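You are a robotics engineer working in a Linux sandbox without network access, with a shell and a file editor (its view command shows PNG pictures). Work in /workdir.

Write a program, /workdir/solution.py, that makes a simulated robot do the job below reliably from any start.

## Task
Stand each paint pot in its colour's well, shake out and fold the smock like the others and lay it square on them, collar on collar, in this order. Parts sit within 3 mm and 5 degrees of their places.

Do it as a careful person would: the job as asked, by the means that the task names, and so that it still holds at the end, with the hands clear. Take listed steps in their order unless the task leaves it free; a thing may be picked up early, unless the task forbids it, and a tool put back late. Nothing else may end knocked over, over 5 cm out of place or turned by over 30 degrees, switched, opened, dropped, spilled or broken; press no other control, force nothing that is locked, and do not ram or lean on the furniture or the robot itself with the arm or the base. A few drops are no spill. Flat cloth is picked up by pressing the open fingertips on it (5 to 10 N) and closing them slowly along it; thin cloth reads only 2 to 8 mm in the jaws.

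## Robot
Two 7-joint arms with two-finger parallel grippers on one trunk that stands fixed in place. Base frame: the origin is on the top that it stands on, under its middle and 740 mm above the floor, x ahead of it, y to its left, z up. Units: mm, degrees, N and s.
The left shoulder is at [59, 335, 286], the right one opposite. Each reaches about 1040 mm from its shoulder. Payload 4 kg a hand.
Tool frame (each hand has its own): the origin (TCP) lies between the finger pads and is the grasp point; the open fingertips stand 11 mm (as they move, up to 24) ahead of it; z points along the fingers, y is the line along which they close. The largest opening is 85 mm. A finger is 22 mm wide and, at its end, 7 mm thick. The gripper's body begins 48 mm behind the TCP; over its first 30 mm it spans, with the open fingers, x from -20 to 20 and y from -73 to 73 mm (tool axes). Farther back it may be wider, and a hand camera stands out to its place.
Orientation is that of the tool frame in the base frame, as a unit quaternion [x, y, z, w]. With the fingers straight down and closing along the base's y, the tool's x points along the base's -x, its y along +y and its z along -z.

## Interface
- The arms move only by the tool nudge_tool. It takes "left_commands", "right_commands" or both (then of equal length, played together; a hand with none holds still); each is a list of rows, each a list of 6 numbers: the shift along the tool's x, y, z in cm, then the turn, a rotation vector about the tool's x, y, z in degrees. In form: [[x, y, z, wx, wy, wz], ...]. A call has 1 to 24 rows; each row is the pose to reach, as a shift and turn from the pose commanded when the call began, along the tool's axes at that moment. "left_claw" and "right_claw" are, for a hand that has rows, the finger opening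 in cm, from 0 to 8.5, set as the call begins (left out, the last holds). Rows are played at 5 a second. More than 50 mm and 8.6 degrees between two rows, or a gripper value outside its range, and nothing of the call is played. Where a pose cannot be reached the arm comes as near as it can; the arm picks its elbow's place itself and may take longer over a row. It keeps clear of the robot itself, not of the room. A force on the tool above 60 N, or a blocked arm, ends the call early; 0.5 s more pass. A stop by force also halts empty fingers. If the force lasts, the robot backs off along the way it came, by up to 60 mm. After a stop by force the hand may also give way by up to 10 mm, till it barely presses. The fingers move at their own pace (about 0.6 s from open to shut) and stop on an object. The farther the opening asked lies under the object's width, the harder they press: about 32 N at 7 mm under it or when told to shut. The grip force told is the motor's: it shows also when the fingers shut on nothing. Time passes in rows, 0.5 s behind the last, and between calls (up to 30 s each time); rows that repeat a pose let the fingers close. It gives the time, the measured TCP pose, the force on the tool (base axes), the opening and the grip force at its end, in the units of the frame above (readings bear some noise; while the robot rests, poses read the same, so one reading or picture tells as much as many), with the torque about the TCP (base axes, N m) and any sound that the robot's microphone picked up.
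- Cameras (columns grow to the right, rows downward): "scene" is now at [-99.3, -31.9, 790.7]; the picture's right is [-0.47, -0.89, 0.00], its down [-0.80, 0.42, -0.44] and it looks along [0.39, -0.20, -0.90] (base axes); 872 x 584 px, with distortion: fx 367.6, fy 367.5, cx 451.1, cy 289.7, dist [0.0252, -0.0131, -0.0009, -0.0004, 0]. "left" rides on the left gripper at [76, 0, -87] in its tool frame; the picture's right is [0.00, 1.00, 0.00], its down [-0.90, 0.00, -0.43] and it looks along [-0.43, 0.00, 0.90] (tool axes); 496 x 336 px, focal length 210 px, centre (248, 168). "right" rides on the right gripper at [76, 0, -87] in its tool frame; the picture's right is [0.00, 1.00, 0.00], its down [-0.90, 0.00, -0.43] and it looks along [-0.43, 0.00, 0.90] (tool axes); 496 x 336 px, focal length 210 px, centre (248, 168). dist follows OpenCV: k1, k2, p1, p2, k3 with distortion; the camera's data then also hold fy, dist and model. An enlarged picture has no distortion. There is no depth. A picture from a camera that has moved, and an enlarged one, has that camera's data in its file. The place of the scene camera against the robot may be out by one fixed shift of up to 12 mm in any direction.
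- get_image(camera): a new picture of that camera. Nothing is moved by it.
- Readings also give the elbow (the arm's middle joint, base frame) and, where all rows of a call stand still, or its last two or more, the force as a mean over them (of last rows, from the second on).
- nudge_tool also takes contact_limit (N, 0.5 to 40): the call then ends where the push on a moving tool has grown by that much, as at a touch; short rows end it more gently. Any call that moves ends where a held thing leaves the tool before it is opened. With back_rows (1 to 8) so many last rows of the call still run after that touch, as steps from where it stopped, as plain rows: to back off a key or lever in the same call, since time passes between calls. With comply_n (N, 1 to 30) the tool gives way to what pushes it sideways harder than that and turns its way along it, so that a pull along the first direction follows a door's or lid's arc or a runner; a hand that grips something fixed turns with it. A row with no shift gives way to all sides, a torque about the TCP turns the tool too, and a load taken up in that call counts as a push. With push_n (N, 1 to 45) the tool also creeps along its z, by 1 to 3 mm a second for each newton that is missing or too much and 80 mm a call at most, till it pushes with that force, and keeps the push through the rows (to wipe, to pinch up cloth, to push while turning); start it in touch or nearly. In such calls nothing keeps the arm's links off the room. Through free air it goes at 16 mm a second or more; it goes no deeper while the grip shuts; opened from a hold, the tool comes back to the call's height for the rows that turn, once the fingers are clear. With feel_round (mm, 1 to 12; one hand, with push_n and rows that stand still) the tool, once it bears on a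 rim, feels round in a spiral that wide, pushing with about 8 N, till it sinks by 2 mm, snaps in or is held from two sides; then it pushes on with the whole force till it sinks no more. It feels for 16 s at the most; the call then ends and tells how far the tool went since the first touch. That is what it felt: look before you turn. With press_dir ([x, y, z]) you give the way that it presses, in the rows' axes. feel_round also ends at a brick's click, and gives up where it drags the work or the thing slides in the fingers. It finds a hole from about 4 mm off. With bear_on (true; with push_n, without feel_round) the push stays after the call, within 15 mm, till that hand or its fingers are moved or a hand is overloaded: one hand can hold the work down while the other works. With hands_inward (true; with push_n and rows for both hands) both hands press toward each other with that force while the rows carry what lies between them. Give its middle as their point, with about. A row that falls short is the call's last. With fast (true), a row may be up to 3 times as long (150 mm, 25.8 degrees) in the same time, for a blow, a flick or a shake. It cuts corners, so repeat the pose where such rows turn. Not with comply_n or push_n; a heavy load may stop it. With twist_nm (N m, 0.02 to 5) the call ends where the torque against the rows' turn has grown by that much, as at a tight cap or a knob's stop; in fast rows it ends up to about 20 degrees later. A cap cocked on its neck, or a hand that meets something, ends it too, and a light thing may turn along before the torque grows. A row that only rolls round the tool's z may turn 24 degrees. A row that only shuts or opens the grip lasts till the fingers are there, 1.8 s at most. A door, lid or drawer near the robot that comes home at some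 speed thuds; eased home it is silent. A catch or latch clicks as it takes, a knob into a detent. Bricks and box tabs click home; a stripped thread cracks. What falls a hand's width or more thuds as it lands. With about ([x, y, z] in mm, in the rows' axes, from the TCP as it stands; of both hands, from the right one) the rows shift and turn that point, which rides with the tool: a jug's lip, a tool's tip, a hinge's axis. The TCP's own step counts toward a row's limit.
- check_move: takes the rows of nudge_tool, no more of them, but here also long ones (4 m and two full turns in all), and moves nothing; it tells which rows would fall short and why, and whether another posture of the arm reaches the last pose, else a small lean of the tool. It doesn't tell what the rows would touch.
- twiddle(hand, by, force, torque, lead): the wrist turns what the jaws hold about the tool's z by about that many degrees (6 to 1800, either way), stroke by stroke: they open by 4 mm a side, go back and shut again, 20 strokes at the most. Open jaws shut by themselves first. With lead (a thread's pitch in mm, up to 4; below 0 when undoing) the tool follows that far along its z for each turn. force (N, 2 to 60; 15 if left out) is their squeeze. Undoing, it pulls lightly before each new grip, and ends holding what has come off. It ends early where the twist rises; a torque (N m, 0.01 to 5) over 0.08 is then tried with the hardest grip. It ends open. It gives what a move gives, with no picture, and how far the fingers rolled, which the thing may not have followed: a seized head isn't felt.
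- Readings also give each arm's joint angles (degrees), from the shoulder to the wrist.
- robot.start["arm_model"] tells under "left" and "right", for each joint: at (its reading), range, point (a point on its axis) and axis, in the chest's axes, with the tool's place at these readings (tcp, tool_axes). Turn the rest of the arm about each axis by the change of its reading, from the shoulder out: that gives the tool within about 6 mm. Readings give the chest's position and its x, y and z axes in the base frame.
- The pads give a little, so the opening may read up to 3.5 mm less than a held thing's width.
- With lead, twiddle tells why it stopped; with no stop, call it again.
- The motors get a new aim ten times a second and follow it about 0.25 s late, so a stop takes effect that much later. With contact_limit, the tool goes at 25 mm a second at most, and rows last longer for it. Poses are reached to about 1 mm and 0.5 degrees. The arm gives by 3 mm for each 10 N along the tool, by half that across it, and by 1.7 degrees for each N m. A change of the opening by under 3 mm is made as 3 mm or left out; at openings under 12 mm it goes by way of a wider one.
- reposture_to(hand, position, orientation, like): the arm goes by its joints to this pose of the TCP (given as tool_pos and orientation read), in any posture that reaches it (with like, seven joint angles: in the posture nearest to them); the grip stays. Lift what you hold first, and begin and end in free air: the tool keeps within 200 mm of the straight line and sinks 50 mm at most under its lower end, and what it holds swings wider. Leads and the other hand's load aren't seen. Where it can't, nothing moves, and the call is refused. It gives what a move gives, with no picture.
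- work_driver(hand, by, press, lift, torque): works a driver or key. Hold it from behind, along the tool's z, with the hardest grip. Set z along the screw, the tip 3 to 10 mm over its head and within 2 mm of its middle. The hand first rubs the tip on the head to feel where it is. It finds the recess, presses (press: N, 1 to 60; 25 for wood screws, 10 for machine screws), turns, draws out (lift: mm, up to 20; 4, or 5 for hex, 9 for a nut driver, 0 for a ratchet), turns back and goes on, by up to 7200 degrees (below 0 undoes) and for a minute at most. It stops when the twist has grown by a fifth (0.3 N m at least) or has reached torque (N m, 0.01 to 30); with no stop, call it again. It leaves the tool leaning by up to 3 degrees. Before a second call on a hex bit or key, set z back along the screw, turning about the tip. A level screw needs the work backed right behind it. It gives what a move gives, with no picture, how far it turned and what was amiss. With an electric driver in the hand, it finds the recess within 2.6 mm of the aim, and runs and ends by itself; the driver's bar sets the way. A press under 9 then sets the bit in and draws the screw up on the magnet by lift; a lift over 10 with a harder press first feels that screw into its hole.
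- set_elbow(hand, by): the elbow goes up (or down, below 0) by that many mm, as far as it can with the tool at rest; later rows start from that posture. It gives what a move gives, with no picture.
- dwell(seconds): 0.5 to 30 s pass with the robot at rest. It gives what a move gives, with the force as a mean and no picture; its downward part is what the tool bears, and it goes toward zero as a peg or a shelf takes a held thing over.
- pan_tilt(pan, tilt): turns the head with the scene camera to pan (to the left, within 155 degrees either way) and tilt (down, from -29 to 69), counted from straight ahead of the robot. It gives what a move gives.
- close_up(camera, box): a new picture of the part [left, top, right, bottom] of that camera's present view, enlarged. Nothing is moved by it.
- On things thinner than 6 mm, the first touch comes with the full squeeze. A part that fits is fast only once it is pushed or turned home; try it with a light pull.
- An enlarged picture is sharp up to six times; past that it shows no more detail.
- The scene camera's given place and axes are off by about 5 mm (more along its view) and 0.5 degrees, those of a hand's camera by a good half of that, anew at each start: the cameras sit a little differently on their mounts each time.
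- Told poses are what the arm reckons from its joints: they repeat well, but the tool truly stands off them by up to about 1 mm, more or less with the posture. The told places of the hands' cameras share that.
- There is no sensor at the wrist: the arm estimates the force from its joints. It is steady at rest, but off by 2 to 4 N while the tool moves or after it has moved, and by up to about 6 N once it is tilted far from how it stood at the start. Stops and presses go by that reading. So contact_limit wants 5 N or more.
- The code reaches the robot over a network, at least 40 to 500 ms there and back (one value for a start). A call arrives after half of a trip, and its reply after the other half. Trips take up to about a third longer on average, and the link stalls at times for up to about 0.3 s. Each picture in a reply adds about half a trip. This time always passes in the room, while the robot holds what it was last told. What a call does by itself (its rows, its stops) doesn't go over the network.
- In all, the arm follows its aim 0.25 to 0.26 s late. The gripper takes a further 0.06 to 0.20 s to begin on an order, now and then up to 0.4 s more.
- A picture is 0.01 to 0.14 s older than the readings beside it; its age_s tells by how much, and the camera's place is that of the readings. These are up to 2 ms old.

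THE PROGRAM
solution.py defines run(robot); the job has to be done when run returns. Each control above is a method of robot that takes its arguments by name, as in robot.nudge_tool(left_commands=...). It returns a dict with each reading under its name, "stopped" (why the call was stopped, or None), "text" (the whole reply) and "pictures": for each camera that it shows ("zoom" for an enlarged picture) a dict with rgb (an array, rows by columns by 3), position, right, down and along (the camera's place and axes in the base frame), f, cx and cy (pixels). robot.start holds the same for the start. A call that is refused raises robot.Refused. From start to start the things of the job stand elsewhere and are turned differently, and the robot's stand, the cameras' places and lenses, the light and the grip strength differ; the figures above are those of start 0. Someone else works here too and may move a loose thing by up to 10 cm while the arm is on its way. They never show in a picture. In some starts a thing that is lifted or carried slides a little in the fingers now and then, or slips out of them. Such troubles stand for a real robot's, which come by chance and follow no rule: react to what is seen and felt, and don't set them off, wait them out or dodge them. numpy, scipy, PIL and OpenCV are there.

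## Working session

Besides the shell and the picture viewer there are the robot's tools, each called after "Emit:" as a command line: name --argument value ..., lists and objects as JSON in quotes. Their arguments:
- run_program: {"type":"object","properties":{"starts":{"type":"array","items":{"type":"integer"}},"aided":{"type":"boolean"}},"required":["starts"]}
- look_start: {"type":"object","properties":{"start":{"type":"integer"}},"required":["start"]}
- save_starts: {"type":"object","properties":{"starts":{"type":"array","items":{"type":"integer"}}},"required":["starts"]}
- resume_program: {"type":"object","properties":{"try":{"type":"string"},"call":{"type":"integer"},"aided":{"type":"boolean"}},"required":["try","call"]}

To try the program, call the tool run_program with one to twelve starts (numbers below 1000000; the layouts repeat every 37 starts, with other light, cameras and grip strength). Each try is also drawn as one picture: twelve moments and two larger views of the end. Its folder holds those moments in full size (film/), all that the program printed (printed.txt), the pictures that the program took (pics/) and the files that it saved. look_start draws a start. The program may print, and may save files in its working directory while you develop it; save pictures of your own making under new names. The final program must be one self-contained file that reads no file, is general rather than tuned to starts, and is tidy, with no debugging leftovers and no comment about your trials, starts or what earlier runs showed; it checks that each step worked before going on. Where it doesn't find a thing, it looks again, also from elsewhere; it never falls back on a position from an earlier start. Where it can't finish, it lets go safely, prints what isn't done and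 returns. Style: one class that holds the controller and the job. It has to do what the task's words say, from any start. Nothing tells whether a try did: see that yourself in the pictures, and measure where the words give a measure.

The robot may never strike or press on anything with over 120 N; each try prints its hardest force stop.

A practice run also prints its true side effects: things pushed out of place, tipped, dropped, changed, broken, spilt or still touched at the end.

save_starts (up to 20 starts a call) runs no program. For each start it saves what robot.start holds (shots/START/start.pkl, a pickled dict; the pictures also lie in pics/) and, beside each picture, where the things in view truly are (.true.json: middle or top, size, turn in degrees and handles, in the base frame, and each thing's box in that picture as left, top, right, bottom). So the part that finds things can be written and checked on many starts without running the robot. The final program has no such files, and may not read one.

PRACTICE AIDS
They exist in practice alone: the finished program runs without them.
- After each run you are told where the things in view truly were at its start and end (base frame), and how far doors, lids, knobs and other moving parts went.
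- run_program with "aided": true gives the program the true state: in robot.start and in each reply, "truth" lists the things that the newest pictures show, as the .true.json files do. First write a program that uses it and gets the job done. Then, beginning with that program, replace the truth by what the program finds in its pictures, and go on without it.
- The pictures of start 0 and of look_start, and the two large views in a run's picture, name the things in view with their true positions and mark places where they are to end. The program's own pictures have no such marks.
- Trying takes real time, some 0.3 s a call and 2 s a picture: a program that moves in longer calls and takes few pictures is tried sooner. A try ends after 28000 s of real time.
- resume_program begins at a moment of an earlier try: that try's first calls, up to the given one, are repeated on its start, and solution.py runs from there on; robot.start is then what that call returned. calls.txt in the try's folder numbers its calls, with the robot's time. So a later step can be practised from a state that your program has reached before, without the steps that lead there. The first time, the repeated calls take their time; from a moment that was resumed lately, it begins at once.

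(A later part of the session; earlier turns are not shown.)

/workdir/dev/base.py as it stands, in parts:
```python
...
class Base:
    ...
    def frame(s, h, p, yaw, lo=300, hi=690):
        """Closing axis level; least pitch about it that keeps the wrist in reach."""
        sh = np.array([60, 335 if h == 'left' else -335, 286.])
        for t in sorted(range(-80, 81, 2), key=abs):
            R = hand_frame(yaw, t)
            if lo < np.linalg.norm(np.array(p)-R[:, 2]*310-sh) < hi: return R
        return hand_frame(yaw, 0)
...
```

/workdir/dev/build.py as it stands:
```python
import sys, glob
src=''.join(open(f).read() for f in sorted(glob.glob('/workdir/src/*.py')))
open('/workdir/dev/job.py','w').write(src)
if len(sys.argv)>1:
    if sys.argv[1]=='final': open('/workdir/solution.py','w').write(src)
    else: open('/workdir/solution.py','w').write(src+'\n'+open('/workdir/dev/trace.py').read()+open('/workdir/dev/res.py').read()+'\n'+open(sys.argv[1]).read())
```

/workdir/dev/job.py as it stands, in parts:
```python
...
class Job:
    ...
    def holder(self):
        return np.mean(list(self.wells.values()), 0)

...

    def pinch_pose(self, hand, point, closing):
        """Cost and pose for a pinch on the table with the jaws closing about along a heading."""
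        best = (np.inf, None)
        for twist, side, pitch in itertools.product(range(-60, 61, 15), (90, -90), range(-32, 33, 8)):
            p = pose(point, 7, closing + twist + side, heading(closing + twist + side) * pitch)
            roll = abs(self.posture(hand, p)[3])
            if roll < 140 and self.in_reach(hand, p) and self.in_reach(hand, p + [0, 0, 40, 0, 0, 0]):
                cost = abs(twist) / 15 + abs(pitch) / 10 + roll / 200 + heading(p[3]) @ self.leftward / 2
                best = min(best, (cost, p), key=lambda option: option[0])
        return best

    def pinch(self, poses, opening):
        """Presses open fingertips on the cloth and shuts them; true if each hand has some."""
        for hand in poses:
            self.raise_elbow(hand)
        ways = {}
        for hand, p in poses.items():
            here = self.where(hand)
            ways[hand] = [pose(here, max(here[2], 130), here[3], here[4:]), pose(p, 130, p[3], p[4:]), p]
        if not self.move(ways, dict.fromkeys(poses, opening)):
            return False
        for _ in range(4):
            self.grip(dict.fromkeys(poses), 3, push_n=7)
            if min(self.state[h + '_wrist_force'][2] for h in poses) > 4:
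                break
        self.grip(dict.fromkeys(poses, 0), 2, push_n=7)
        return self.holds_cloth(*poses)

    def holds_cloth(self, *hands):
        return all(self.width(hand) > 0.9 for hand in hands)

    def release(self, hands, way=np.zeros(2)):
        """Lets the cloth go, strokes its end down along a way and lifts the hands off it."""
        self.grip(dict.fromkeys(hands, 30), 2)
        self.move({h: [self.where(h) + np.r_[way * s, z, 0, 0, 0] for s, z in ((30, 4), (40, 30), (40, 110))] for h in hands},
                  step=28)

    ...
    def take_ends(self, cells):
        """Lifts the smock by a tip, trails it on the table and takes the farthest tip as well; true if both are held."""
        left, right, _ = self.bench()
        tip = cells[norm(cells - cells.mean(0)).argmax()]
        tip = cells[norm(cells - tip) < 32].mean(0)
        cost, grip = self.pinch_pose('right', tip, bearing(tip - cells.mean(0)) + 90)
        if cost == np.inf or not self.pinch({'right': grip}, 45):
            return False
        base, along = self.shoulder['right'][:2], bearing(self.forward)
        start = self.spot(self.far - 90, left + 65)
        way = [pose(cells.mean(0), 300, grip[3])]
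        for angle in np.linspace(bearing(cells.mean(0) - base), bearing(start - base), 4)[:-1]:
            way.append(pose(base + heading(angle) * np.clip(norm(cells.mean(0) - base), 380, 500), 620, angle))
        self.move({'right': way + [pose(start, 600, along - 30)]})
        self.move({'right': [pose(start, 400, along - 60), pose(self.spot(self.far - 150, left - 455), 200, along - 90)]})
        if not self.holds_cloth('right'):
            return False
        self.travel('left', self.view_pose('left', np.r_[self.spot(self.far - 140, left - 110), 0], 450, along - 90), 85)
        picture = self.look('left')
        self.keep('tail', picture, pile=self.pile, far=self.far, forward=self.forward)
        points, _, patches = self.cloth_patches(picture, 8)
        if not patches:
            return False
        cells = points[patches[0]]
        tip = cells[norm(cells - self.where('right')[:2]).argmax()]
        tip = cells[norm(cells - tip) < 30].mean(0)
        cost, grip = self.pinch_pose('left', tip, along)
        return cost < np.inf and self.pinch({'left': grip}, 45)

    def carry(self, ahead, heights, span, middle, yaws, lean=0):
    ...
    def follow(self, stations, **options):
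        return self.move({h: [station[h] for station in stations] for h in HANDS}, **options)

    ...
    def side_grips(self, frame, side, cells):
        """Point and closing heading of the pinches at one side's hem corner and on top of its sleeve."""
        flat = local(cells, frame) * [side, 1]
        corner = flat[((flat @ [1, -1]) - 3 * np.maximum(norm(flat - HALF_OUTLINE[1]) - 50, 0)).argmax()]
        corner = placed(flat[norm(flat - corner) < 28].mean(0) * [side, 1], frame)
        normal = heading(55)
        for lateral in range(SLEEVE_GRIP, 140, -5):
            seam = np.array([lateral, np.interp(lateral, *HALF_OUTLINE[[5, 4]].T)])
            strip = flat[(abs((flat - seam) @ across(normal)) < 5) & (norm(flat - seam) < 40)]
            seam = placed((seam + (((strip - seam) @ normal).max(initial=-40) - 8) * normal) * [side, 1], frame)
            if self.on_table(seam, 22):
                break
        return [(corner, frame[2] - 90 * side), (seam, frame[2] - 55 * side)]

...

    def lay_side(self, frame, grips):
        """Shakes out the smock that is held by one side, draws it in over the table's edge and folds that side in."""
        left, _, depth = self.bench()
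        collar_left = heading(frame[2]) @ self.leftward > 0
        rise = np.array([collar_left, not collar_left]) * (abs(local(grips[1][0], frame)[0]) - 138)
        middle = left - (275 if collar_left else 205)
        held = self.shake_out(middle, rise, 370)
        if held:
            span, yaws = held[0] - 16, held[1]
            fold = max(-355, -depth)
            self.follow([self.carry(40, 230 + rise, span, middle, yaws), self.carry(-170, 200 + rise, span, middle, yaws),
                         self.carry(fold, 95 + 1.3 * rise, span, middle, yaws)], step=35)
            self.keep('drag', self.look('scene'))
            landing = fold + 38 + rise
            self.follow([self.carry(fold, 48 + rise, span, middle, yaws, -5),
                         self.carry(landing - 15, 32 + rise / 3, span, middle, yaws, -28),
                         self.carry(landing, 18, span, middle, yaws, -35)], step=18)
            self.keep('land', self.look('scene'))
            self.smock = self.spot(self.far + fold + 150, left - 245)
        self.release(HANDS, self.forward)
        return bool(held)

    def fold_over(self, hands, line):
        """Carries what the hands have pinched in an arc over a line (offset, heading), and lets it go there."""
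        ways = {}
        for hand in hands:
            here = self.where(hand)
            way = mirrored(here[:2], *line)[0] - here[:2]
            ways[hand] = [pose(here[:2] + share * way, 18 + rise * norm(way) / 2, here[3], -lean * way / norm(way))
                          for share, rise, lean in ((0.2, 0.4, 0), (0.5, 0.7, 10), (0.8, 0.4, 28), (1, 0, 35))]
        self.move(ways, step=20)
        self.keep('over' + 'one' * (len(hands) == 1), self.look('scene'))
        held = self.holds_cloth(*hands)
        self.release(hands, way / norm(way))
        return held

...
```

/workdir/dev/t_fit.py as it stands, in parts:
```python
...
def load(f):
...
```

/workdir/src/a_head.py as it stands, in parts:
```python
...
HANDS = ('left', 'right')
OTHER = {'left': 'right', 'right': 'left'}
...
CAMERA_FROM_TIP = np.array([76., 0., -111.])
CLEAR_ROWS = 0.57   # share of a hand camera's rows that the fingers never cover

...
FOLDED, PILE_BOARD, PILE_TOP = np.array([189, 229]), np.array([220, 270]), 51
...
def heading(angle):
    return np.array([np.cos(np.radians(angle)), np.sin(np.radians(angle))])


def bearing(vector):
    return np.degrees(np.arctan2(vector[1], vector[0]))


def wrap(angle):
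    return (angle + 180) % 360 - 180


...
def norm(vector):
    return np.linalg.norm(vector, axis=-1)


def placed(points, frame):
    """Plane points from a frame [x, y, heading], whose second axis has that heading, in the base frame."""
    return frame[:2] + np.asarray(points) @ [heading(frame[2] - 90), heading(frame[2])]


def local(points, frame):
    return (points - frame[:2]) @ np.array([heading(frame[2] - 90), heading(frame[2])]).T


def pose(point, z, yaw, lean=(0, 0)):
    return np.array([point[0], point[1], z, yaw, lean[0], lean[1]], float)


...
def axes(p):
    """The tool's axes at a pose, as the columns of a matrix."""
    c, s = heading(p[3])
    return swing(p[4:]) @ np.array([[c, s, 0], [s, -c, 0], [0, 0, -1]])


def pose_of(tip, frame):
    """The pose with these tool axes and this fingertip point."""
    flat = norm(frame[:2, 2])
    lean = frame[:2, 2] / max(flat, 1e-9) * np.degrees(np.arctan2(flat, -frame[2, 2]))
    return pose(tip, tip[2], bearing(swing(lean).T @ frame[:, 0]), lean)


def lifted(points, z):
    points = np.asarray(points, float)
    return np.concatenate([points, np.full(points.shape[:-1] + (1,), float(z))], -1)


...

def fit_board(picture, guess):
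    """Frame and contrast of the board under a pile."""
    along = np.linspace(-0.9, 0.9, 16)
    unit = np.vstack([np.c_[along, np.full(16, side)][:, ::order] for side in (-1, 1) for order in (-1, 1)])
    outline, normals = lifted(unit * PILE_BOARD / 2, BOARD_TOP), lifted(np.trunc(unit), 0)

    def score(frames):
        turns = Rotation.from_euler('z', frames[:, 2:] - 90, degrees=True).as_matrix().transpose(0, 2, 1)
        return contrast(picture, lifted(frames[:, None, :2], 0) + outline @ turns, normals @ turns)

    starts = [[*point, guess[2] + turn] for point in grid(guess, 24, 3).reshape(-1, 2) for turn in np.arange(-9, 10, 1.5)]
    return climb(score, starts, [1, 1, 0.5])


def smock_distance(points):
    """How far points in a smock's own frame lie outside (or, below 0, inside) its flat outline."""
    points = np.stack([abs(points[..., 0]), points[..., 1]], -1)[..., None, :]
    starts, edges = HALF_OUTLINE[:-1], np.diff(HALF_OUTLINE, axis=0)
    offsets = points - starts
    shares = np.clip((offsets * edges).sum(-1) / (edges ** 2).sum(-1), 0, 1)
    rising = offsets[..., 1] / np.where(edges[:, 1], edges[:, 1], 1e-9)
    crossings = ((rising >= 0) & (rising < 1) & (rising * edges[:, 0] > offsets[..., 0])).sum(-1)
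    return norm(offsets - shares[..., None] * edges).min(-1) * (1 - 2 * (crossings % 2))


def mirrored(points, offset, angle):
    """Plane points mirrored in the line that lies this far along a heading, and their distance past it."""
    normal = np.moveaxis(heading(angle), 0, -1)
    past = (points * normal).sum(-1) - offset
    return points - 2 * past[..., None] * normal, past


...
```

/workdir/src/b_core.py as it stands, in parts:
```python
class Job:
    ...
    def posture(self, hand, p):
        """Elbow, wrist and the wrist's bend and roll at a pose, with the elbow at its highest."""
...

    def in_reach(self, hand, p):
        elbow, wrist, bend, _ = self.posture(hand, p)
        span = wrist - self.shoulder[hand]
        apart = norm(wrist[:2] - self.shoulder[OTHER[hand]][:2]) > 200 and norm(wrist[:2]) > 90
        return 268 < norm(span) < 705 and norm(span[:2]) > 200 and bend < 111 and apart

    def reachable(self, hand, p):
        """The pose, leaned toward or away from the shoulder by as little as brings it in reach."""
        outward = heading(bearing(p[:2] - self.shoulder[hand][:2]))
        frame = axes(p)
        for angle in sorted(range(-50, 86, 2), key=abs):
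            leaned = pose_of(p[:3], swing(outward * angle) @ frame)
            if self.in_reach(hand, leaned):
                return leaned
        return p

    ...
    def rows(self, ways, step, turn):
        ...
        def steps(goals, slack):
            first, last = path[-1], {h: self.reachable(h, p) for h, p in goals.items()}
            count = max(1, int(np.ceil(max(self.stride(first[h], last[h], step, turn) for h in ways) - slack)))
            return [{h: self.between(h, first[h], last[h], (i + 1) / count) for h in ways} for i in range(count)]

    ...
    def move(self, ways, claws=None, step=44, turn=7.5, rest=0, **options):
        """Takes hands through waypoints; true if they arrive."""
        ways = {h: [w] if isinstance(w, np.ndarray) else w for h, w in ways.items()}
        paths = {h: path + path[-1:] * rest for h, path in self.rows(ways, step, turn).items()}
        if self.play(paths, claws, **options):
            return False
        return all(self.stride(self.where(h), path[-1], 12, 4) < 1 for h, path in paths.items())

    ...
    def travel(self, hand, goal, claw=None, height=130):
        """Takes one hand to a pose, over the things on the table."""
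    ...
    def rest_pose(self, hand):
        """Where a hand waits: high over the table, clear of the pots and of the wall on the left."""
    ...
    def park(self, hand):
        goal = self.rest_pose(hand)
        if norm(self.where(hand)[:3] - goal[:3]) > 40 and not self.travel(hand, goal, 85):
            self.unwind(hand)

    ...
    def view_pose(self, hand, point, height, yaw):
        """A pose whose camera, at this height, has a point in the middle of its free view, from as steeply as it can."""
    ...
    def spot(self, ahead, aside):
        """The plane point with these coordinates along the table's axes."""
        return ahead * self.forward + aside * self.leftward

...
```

```bash
cd /workdir; python - <<'EOF'
p='src/a_head.py'; s=open(p).read()
a=s.index('def fit_board'); b=s.index('def smock_distance'); s=s[:a]+s[b:]
s=s.replace("CLEAR_ROWS = 0.57 ","HAND_BALLS = np.array([[0, 0, -20, 22], [0, 0, -60, 40], [0, 0, -110, 42], [72, 0, -111, 32], [45, 0, -160, 50]])\nARM_RADIUS, ARM_GAP = 48, 45\nCLEAR_ROWS = 0.57 ")
open(p,'w').write(s)
p='src/b_core.py'; s=open(p).read()
a=s.index('    def in_reach'); b=s.index('    def reachable')
s=s[:a]+'''    def slack(self, hand, p):
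        """By how much a pose keeps inside each of the arm's limits."""
        elbow, wrist, bend, _ = self.posture(hand, p)
        span = wrist - self.shoulder[hand]
        return np.array([norm(span) - 268, 705 - norm(span), norm(span[:2]) - 200, 3 * (111 - bend),
                         norm(wrist[:2] - self.shoulder[OTHER[hand]][:2]) - 200, norm(wrist[:2]) - 90])

    def in_reach(self, hand, p):
        return self.slack(hand, p).min() > 0

    def gap(self, poses):
        """The least distance between the two arms, each taken as a chain of balls."""
        balls = []
        for hand, p in poses.items():
            joints = [self.shoulder[hand] * [1, 1, 0], self.shoulder[hand], *self.posture(hand, p)[:2], p[:3] - 150 * axes(p)[:, 2]]
            balls.append(np.vstack([np.linspace(joints[:-1], joints[1:], 9).reshape(-1, 3), p[:3] + HAND_BALLS[:, :3] @ axes(p).T]))
        radii = np.r_[np.full(36, ARM_RADIUS), HAND_BALLS[:, 3]]
        return (norm(balls[0][:, None] - balls[1]) - radii[:, None] - radii).min()

    def feasible(self, poses):
        """The poses, leaned by as little as brings them in reach and keeps the arms apart."""
        poses = {h: self.reachable(h, p) for h, p in poses.items()}
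        if len(poses) == 1 or self.gap(poses) > ARM_GAP - 3:
            return poses

        def leaned(leans):
            return {h: pose_of(p[:3], swing(lean) @ axes(p)) for (h, p), lean in zip(poses.items(), leans.reshape(2, 2))}

        def strain(leans):
            slack = [self.slack(h, p) - 4 for h, p in leaned(leans).items()]
            return np.r_[leans / 5, np.minimum(np.r_[self.gap(leaned(leans)) - ARM_GAP, np.ravel(slack)], 0)]

        return leaned(least_squares(strain, np.zeros(4), x_scale=10, max_nfev=20).x)

'''+s[b:]
s=s.replace("first, last = path[-1], {h: self.reachable(h, p) for h, p in goals.items()}","first, last = path[-1], self.feasible(goals)")
open(p,'w').write(s)

p='src/d_cloth.py'; s=open(p).read()
a=s.index('    def pinch_pose'); b=s.index('    def pinch(self')
s=s[:a]+'''    def pinch_poses(self, hand, point, closing, later=np.zeros(6)):
        """Costs and poses, the best first, for a pinch with the jaws closing about along a heading.

        The wrist must be able to follow a later change of the pose.
        """
        options = []
        for twist, side, pitch in itertools.product(range(-60, 61, 15), (90, -90), range(-32, 33, 8)):
            p = pose(point, point[2], closing + twist + side, heading(closing + twist + side) * pitch)
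            roll, last = (self.posture(hand, q)[3] for q in (p, p + later))
            if abs(roll) < 140 and abs(roll + later[3] + wrap(last - roll - later[3])) < 155:
                if self.in_reach(hand, p) and self.in_reach(hand, p + [0, 0, 40, 0, 0, 0]):
                    options.append((abs(twist) / 15 + abs(pitch) / 10 + abs(roll) / 200 + heading(p[3]) @ self.leftward / 2, p))
        return sorted(options, key=lambda option: option[0])

    def pinch_at(self, grips, opening):
        """Pinches with each hand at its grip (the arguments of pinch_poses); true if all hold."""
        choices = itertools.product(*(self.pinch_poses(h, *grip) for h, grip in grips.items()))
        for choice in sorted(choices, key=lambda choice: sum(cost for cost, _ in choice)):
            poses = {h: p for h, (_, p) in zip(grips, choice)}
            if len(poses) == 1 or self.gap(poses) > ARM_GAP:
                self.note('pinch', poses)
                return self.pinch(poses, opening)
        return False

'''+s[b:]
s=s.replace('''        cost, grip = self.pinch_pose('right', tip, bearing(tip - cells.mean(0)) + 90)
        if cost == np.inf or not self.pinch({'right': grip}, 45):
            return False
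''','''        if not self.pinch_at({'right': (lifted(tip, 7), bearing(tip - cells.mean(0)) + 90)}, 45):
            return False
''').replace("way = [pose(cells.mean(0), 300, grip[3])]","way = [pose(cells.mean(0), 300, self.where('right')[3])]")
s=s.replace('''        cost, grip = self.pinch_pose('left', tip, along)
        return cost < np.inf and self.pinch({'left': grip}, 45)
''','''        return self.pinch_at({'left': (lifted(tip, 7), along)}, 45)
''')
a=s.index("        return [(corner, frame[2] - 90 * side)"); b=s.index('    def lay_side')
s=s[:a]+'''        grips = [(lifted(corner, 7), frame[2] - 90 * side), (lifted(seam, 7), frame[2] - 55 * side)]
        return dict(zip(HANDS, sorted(grips, key=lambda grip: -grip[0][:2] @ self.leftward)))

'''+s[b:]
s=s.replace('''        rise = np.array([collar_left, not collar_left]) * (abs(local(grips[1][0], frame)[0]) - 138)
''','''        sleeve = local(grips['left' if collar_left else 'right'][0][:2], frame)
        rise = np.array([collar_left, not collar_left]) * (abs(sleeve[0]) - 138)
''')
a=s.index('    def fold_over')
s=s[:a]+'''    def fold_over(self, line, pull, height=18):
        """Draws the pinched smock along the table, folds what is held over a line (offset, heading) on it and lets go."""
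        ways = {}
        for hand in HANDS:
            here = self.where(hand)
            way = mirrored(here[:2], *line)[0] - here[:2]
            start = here[:2] + pull
            ways[hand] = [pose(here[:2] + 0.1 * pull, 35, here[3], here[4:]), pose(start, 35, here[3])]
            ways[hand] += [pose(start + share * way, height + rise * norm(way) / 2, here[3], -lean * way / norm(way))
                           for share, rise, lean in ((0.2, 0.5, 0), (0.5, 0.7, 10), (0.8, 0.4, 28), (1, 0, 35))]
        self.move({h: way[:2] for h, way in ways.items()}, step=30)
        self.keep('pull', self.look('scene'))
        self.move({h: way[2:] for h, way in ways.items()}, step=22)
        self.keep('over', self.look('scene'))
        held = self.holds_cloth(*HANDS)
        self.release(HANDS, way / norm(way))
        return held

    def lane(self):
        """Where the collar end is to lie when the smock is folded: between the holder and the table's edge."""
        ahead = self.far - 118
        shoulder = self.shoulder['left'][:2]
        return self.spot(ahead, shoulder @ self.leftward - np.sqrt(595 ** 2 - (ahead - shoulder @ self.forward) ** 2))

    def fold_side(self, frame, side, crease, cells):
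        """Folds in the far side of a smock that lies face down with its near side folded in."""
        if not self.pinch_at(self.side_grips(frame, side, cells), 30):
            return False
        middle = mirrored(cells.mean(0), crease[0] - FOLDED[0] / 2, crease[1])
        middle = (middle[0] + cells.mean(0)) / 2
        return self.fold_over((crease[0] - FOLDED[0] - 8, crease[1]), self.forward * ((self.lane() - middle) @ self.forward))

    def end_grips(self, frame, width, height, later):
        """Pinches at both corners of a folded smock's end (the frame's origin); the left hand takes the far one."""
        points = sorted(placed([[side * (width / 2 - 17), 8] for side in (-1, 1)], frame), key=lambda point: -point @ self.forward)
        return {h: (lifted(point, height), frame[2], later(h, point)) for h, point in zip(HANDS, points)}

    def fold_hem(self, frame, size):
        """Draws a strip (with its frame at the middle of the hem) into the lane and folds its hem up to the collar."""
        along = heading(frame[2])
        pull = self.lane() - placed([0, size[1]], frame)
        pull += self.forward * ((self.lane() - frame[:2] - pull) @ self.forward)
        crease = size[1] - FOLDED[1] + 8
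        later = np.r_[pull + 2 * crease * along, 0, 0, -35 * along]
        return (self.pinch_at(self.end_grips(frame, size[0], 14, lambda *_: later), 30)
                and self.fold_over((frame[:2] @ along + crease, frame[2]), pull, 26))

    def fetch_pile(self, frame, size):
        """Slides the pile on its board to where both hands reach it, by pressing on it."""
        aside = min(placed([0, size[1]], frame) @ self.leftward - 135, self.holder() @ self.leftward - 255)
        ahead, spare = self.pile[:2] @ self.forward, 0.2 * abs(aside - self.pile[:2] @ self.leftward)
        ahead = min(np.clip(self.shoulder['right'][:2] @ self.forward + 300, ahead - spare, ahead + spare), self.far - 135)
        goal = np.r_[self.spot(ahead, aside), self.pile[2] + wrap(bearing(-self.forward) - self.pile[2])]
        first, last = (pose(pile, PILE_TOP - 11, pile[2] + 180) for pile in (self.pile, goal))
        self.travel('right', first + [0, 0, 50, 0, 0, 0], 85)
        self.move({'right': first}, step=15)
        for _ in range(2):
            self.grip({'right': None}, 3, push_n=14)
        last[2] = self.where('right')[2]
        self.move({'right': last}, step=20, push_n=14)
        self.move({'right': self.where('right') + [0, 0, 90, 0, 0, 0]})
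        self.pile = goal

    def stack(self, frame, size):
        """Lifts the folded smock by its fold (the frame's origin), turns it over and draws it onto the pile."""
        turn = wrap(self.pile[2] - frame[2] + 180)

        def later(hand, point):
            return np.r_[self.pile[:2] + 60 * heading(self.pile[2]) - frame[:2], 0, turn - 30, 0, 0]

        if not self.pinch_at(self.end_grips(frame, size[0], 24, later), 45):
            return False
        first = {h: self.where(h) for h in HANDS}
        span = norm(first['left'][:2] - first['right'][:2]) + 2

        def station(middle, z, angle, lean=0):
            return {h: pose(middle + side * span / 2 * heading(frame[2] + 90 + angle), z, first[h][3] + angle * (1 - 30 / turn),
                            lean * heading(frame[2] + angle)) for h, side in zip(HANDS, (1, -1))}

        lift = [station(placed([0, s], frame), z, 0) for s, z in ((25, 70), (70, 150), (130, 230), (140, 300))]
        outward = -heading(self.pile[2])
        near = self.pile[:2] - 155 * outward
        swing = [station(placed([0, 140], frame) * (1 - share) + near * share, 305, turn * min(1, 1.5 * share)) for share in (1 / 3, 2 / 3, 1)]
        self.follow(lift, step=30)
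        self.keep('lift', self.look('scene'))
        self.follow(swing, step=30, rest=4)
        self.keep('swing', self.look('scene'))
        end = size[1] / 2 - 8
        lay = [station(self.pile[:2] + s * outward, PILE_TOP + z, turn, lean)
               for s, z, lean in ((-155, 195, 0), (-100, 190, 0), (end - 125, 150, 0), (end - 55, 95, 12), (end - 15, 45, 25), (end, 20, 30))]
        self.follow(lay[:3], step=20)
        self.keep('brush', self.look('scene'))
        self.follow(lay[3:], step=20)
        self.keep('laid', self.look('scene'))
        held = self.holds_cloth(*HANDS)
        self.release(HANDS, outward)
        return held

    def push_pile(self, goal):
        """Pushes the pile's board by the long edge that faces away from a goal frame, with the hand open."""
        side = np.sign((goal[:2] - self.pile[:2]) @ heading(self.pile[2] + 90))

        def behind(frame, gap, z):
            way = side * heading(frame[2] + 90)
            return pose(frame[:2] - way * (PILE_BOARD[0] / 2 + 11 + gap), z, bearing(-way), 8 * way)

        self.travel('right', behind(self.pile, 20, 120), 85, 170)
        self.move({'right': behind(self.pile, 20, -9)}, step=20)
        self.move({'right': [behind(self.pile, 0, -9), behind(goal, 0, -9)]}, step=16)
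        self.move({'right': [behind(goal, 15, -9), behind(goal, 30, 170)]})
        self.pile = goal
'''
open(p,'w').write(s)
EOF
cat > dev/t_mock.py <<'EOF'
"""plays the last stage on a robot that just follows, and reports gaps, rolls and leans"""
import sys,pickle,glob
sys.path.insert(0,'/workdir/dev')
from job import *
np.set_printoptions(precision=0,suppress=True,linewidth=220)
class Mock(Job):
    def __init__(s,f):
        s.__dict__.update(pickle.load(open(f,'rb'))); s.P={h:s.rest_pose(h) for h in HANDS}; s.state={h+'_wrist_force':[0,0,7] for h in HANDS}; s.V=V
    def where(s,h): return s.P[h].copy()
    def width(s,h): return 3
    def grip(s,*a,**k): pass
    def raise_elbow(s,h): pass
    def look(s,c): return None
    def keep(s,n,*a,**k): pass
    def note(s,*a): print('   ',*a)
    def play(s,paths,claws=None,**o):
        g=[];R={h:[] for h in paths};S={h:[] for h in paths}
        for i in range(len(next(iter(paths.values())))):
            for h in paths: s.P[h]=paths[h][i]; R[h].append(s.posture(h,s.P[h])[3]); S[h].append(s.slack(h,s.P[h]).min())
            g.append(s.gap(s.P))
        bad=min(g)<35 or any(min(S[h])<-8 or max(map(abs,R[h]))>165 for h in paths)
        if s.V or bad: print('  !' if bad else '   ','n',len(g),'gap',round(min(g)),*[f'{h[0]} {s.P[h]} roll {min(R[h]):.0f}..{max(R[h]):.0f} slack {min(S[h]):.0f}' for h in paths])
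V=len(sys.argv)>2
for st in sys.argv[1].split(','):
    j=Mock(sorted(glob.glob(f'/workdir/runs/031_start{st}/memo*'))[0]); a=bearing(j.forward)
    print('start',st,'lane',j.lane(),'far',round(j.far),'pile',j.pile)
    strip=np.r_[j.spot(j.far-118,j.holder()@j.leftward-125),a-90]
    print('hem',j.fold_hem(strip,np.array([188,428])))
    for h in HANDS: j.park(h)
    pack=np.r_[j.lane()+222*j.leftward,a-90]; size=np.array([190,222]); home=j.pile
    j.fetch_pile(pack,size); print('pile',j.pile)
    j.travel('right',j.view_pose('right',np.r_[j.pile[:2],0],560,a))
    print('stack',j.stack(pack,size))
    j.park('left'); j.push_pile(home)
EOF
python dev/build.py; time python dev/t_mock.py 22 v; python dev/t_mock.py 34,1,9,20,6
```

```text
start 22 lane [ 360. -184.] far 478 pile [ 303. -754.  172.]
    pinch {'left': array([ 437., -216.,   14.,    0.,   -8.,   -0.]), 'right': array([ 283., -216.,   14., -225.,   -6.,    6.])}
    n 26 gap 58 l [ 437. -216.   14.    0.   -8.    0.] roll 0..52 slack 4 r [ 283. -216.   14.  135.   -6.    6.] roll 0..117 slack 7
    n 16 gap 45 l [437. 236.  35.   0.  -1.  -0.] roll 14..51 slack 29 r [283. 236.  35. 135.   1.   0.] roll 66..113 slack 17
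    n 25 gap 44 l [ 437. -162.   26.    2.   -1.   16.] roll 15..58 slack 4 r [ 283. -162.   26.  132.   -9.   33.] roll 66..135 slack 4
    n 6 gap 43 l [ 437. -202.  136.    2.    4.    7.] roll 59..61 slack 0 r [ 283. -202.  136.  133.   -8.   33.] roll 138..144 slack 5
hem True
    n 12 gap 74 l [477. 276. 330.  -7.   0.   0.] roll 0..57 slack 33
    n 22 gap 482 r [ 443. -503.  330.  -24.    0.    0.] roll 0..138 slack 45
    n 9 gap 564 r [ 303. -754.   90.   -8.    0.    0.] roll 7..52 slack 92
    n 4 gap 564 r [ 303. -754.   40.   -8.    0.    0.] roll 52..52 slack 189
    n 21 gap 539 r [ 343. -338.   40.    0.    0.    0.] roll 2..51 slack 28
    n 3 gap 532 r [ 343. -338.  130.    0.    0.    0.] roll 2..2 slack 38
pile [ 343. -338.  180.]
    n 8 gap 526 r [ 317. -338.  443.    0.    5.    0.] roll 2..2 slack 28
    pinch {'left': array([438.,  30.,  24.,   0., -24.,  -0.]), 'right': array([282.,  30.,  24.,   0.,   0.,   0.])}
    n 15 gap 50 l [438.  30.  24.   0. -24.   0.] roll 0..30 slack 76 r [282.  30.  24.   0.   0.   0.] roll -58..2 slack 28
    n 14 gap 45 l [ 439. -102.  300.    0.   -8.    0.] roll 32..46 slack 9 r [ 281. -102.  300.    0.    9.    0.] roll -64..-53 slack 84
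    n 18 gap 45 l [ 188. -259.  305.   60.    4.  -18.] roll 51..138 slack 2 r [ 188. -417.  305.   60.   -7.    4.] roll -44..94 slack 1
    n 11 gap 45 l [ 321. -259.  201.   60.    1.   -4.] roll 126..138 slack 2 r [ 321. -417.  201.   60.   -1.    4.] roll 82..94 slack 1
    n 11 gap 45 l [ 446. -259.   71.   61.   31.   -3.] roll 126..130 slack 31 r [ 446. -417.   71.   59.   25.    4.] roll 82..84 slack 13
    n 6 gap 45 l [ 486. -259.  181.   61.   31.   -3.] roll 127..129 slack 45 r [ 486. -417.  181.   59.   25.    4.] roll 80..82 slack 27
stack True
    n 13 gap 81 l [477. 276. 330.  -7.   0.   0.] roll 0..119 slack 76
    n 8 gap 343 r [ 343. -197.  120.   90.   -0.   -8.] roll 58..76 slack 82
    n 7 gap 353 r [ 343. -197.   -9.   90.   -0.   -8.] roll 58..58 slack 69
    n 29 gap 373 r [ 320. -634.   -9.   82.   -1.   -8.] roll 59..126 slack 11
    n 6 gap 564 r [ 324. -604.  170.   82.   -1.   -8.] roll 122..124 slack 96
start 34 lane [ 458. -112.] far 575 pile [ 400. -801.  166.]
    pinch {'left': array([ 536., -216.,   14.,    0.,    8.,    0.]), 'right': array([ 382., -218.,   14., -194.,   15.,   -4.])}
  ! n 6 gap 45 l [ 535. -130.  136.    5.   12.   15.] roll 57..59 slack 4 r [ 381. -131.  136.  167.    3.   37.] roll 162..167 slack 40
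hem True
pile [ 360. -340.  180.]
    pinch {'left': array([534., 102.,  24.,   0., -24.,  -0.]), 'right': array([378., 101.,  24.,   0.,   0.,   0.])}
stack True
start 1 lane [ 458. -112.] far 576 pile [ 388. -704.  182.]
    pinch {'left': array([ 535., -118.,   14.,   -0.,   -8.,    0.]), 'right': array([ 381., -117.,   14.,   -0.,   16.,   -0.])}
hem True
pile [ 360. -247.  180.]
    pinch {'left': array([537., 101.,  24.,  -0., -24.,   0.]), 'right': array([381., 102.,  24.,  -0.,   0.,  -0.])}
stack True
start 9 lane [ 459. -111.] far 577 pile [ 413. -536.  182.]
    pinch {'left': array([536.,  84.,  14.,   0., -24.,  -0.]), 'right': array([382.,  83.,  14.,   0.,   0.,   0.])}
hem True
pile [ 360. -246.  180.]
    pinch {'left': array([537., 103.,  24.,   0., -24.,  -0.]), 'right': array([381., 103.,  24.,   0.,   0.,   0.])}
stack True
start 20 lane [ 357. -186.] far 475 pile [ 304. -535.  177.]
    pinch {'left': array([434.,  31.,  14.,   0., -24.,  -0.]), 'right': array([280.,  31.,  14.,   0.,   0.,   0.])}
  ! n 28 gap 37 l [ 434. -164.   26.   -0.  -16.    3.] roll 14..50 slack 4 r [ 280. -164.   26.   -1.   -7.   48.] roll -72..17 slack -9
hem True
pile [ 340. -321.  180.]
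    pinch {'left': array([435.,  28.,  24.,   0., -24.,  -0.]), 'right': array([279.,  28.,  24.,   0.,   0.,   0.])}
stack True
start 6 lane [533. -31.] far 475 pile [ 753. -325.  212.]
    pinch {'left': array([462., 150.,  14.,  45., -17., -17.]), 'right': array([353.,  41.,  14.,  45.,   0.,   0.])}
hem True
pile [ 560. -194.  225.]
    pinch {'left': array([438., 176.,  24.,  45., -17., -17.]), 'right': array([327.,  66.,  24.,  45.,   0.,   0.])}
  ! n 11 gap 45 l [ 489. -154.  201.  105.    4.   -2.] roll 154..165 slack 8 r [ 600. -266.  201.  105.   -4.    2.] roll 99..109 slack 87
stack True
real	0m1.589s
user	0m1.706s
sys	0m0.024s
```

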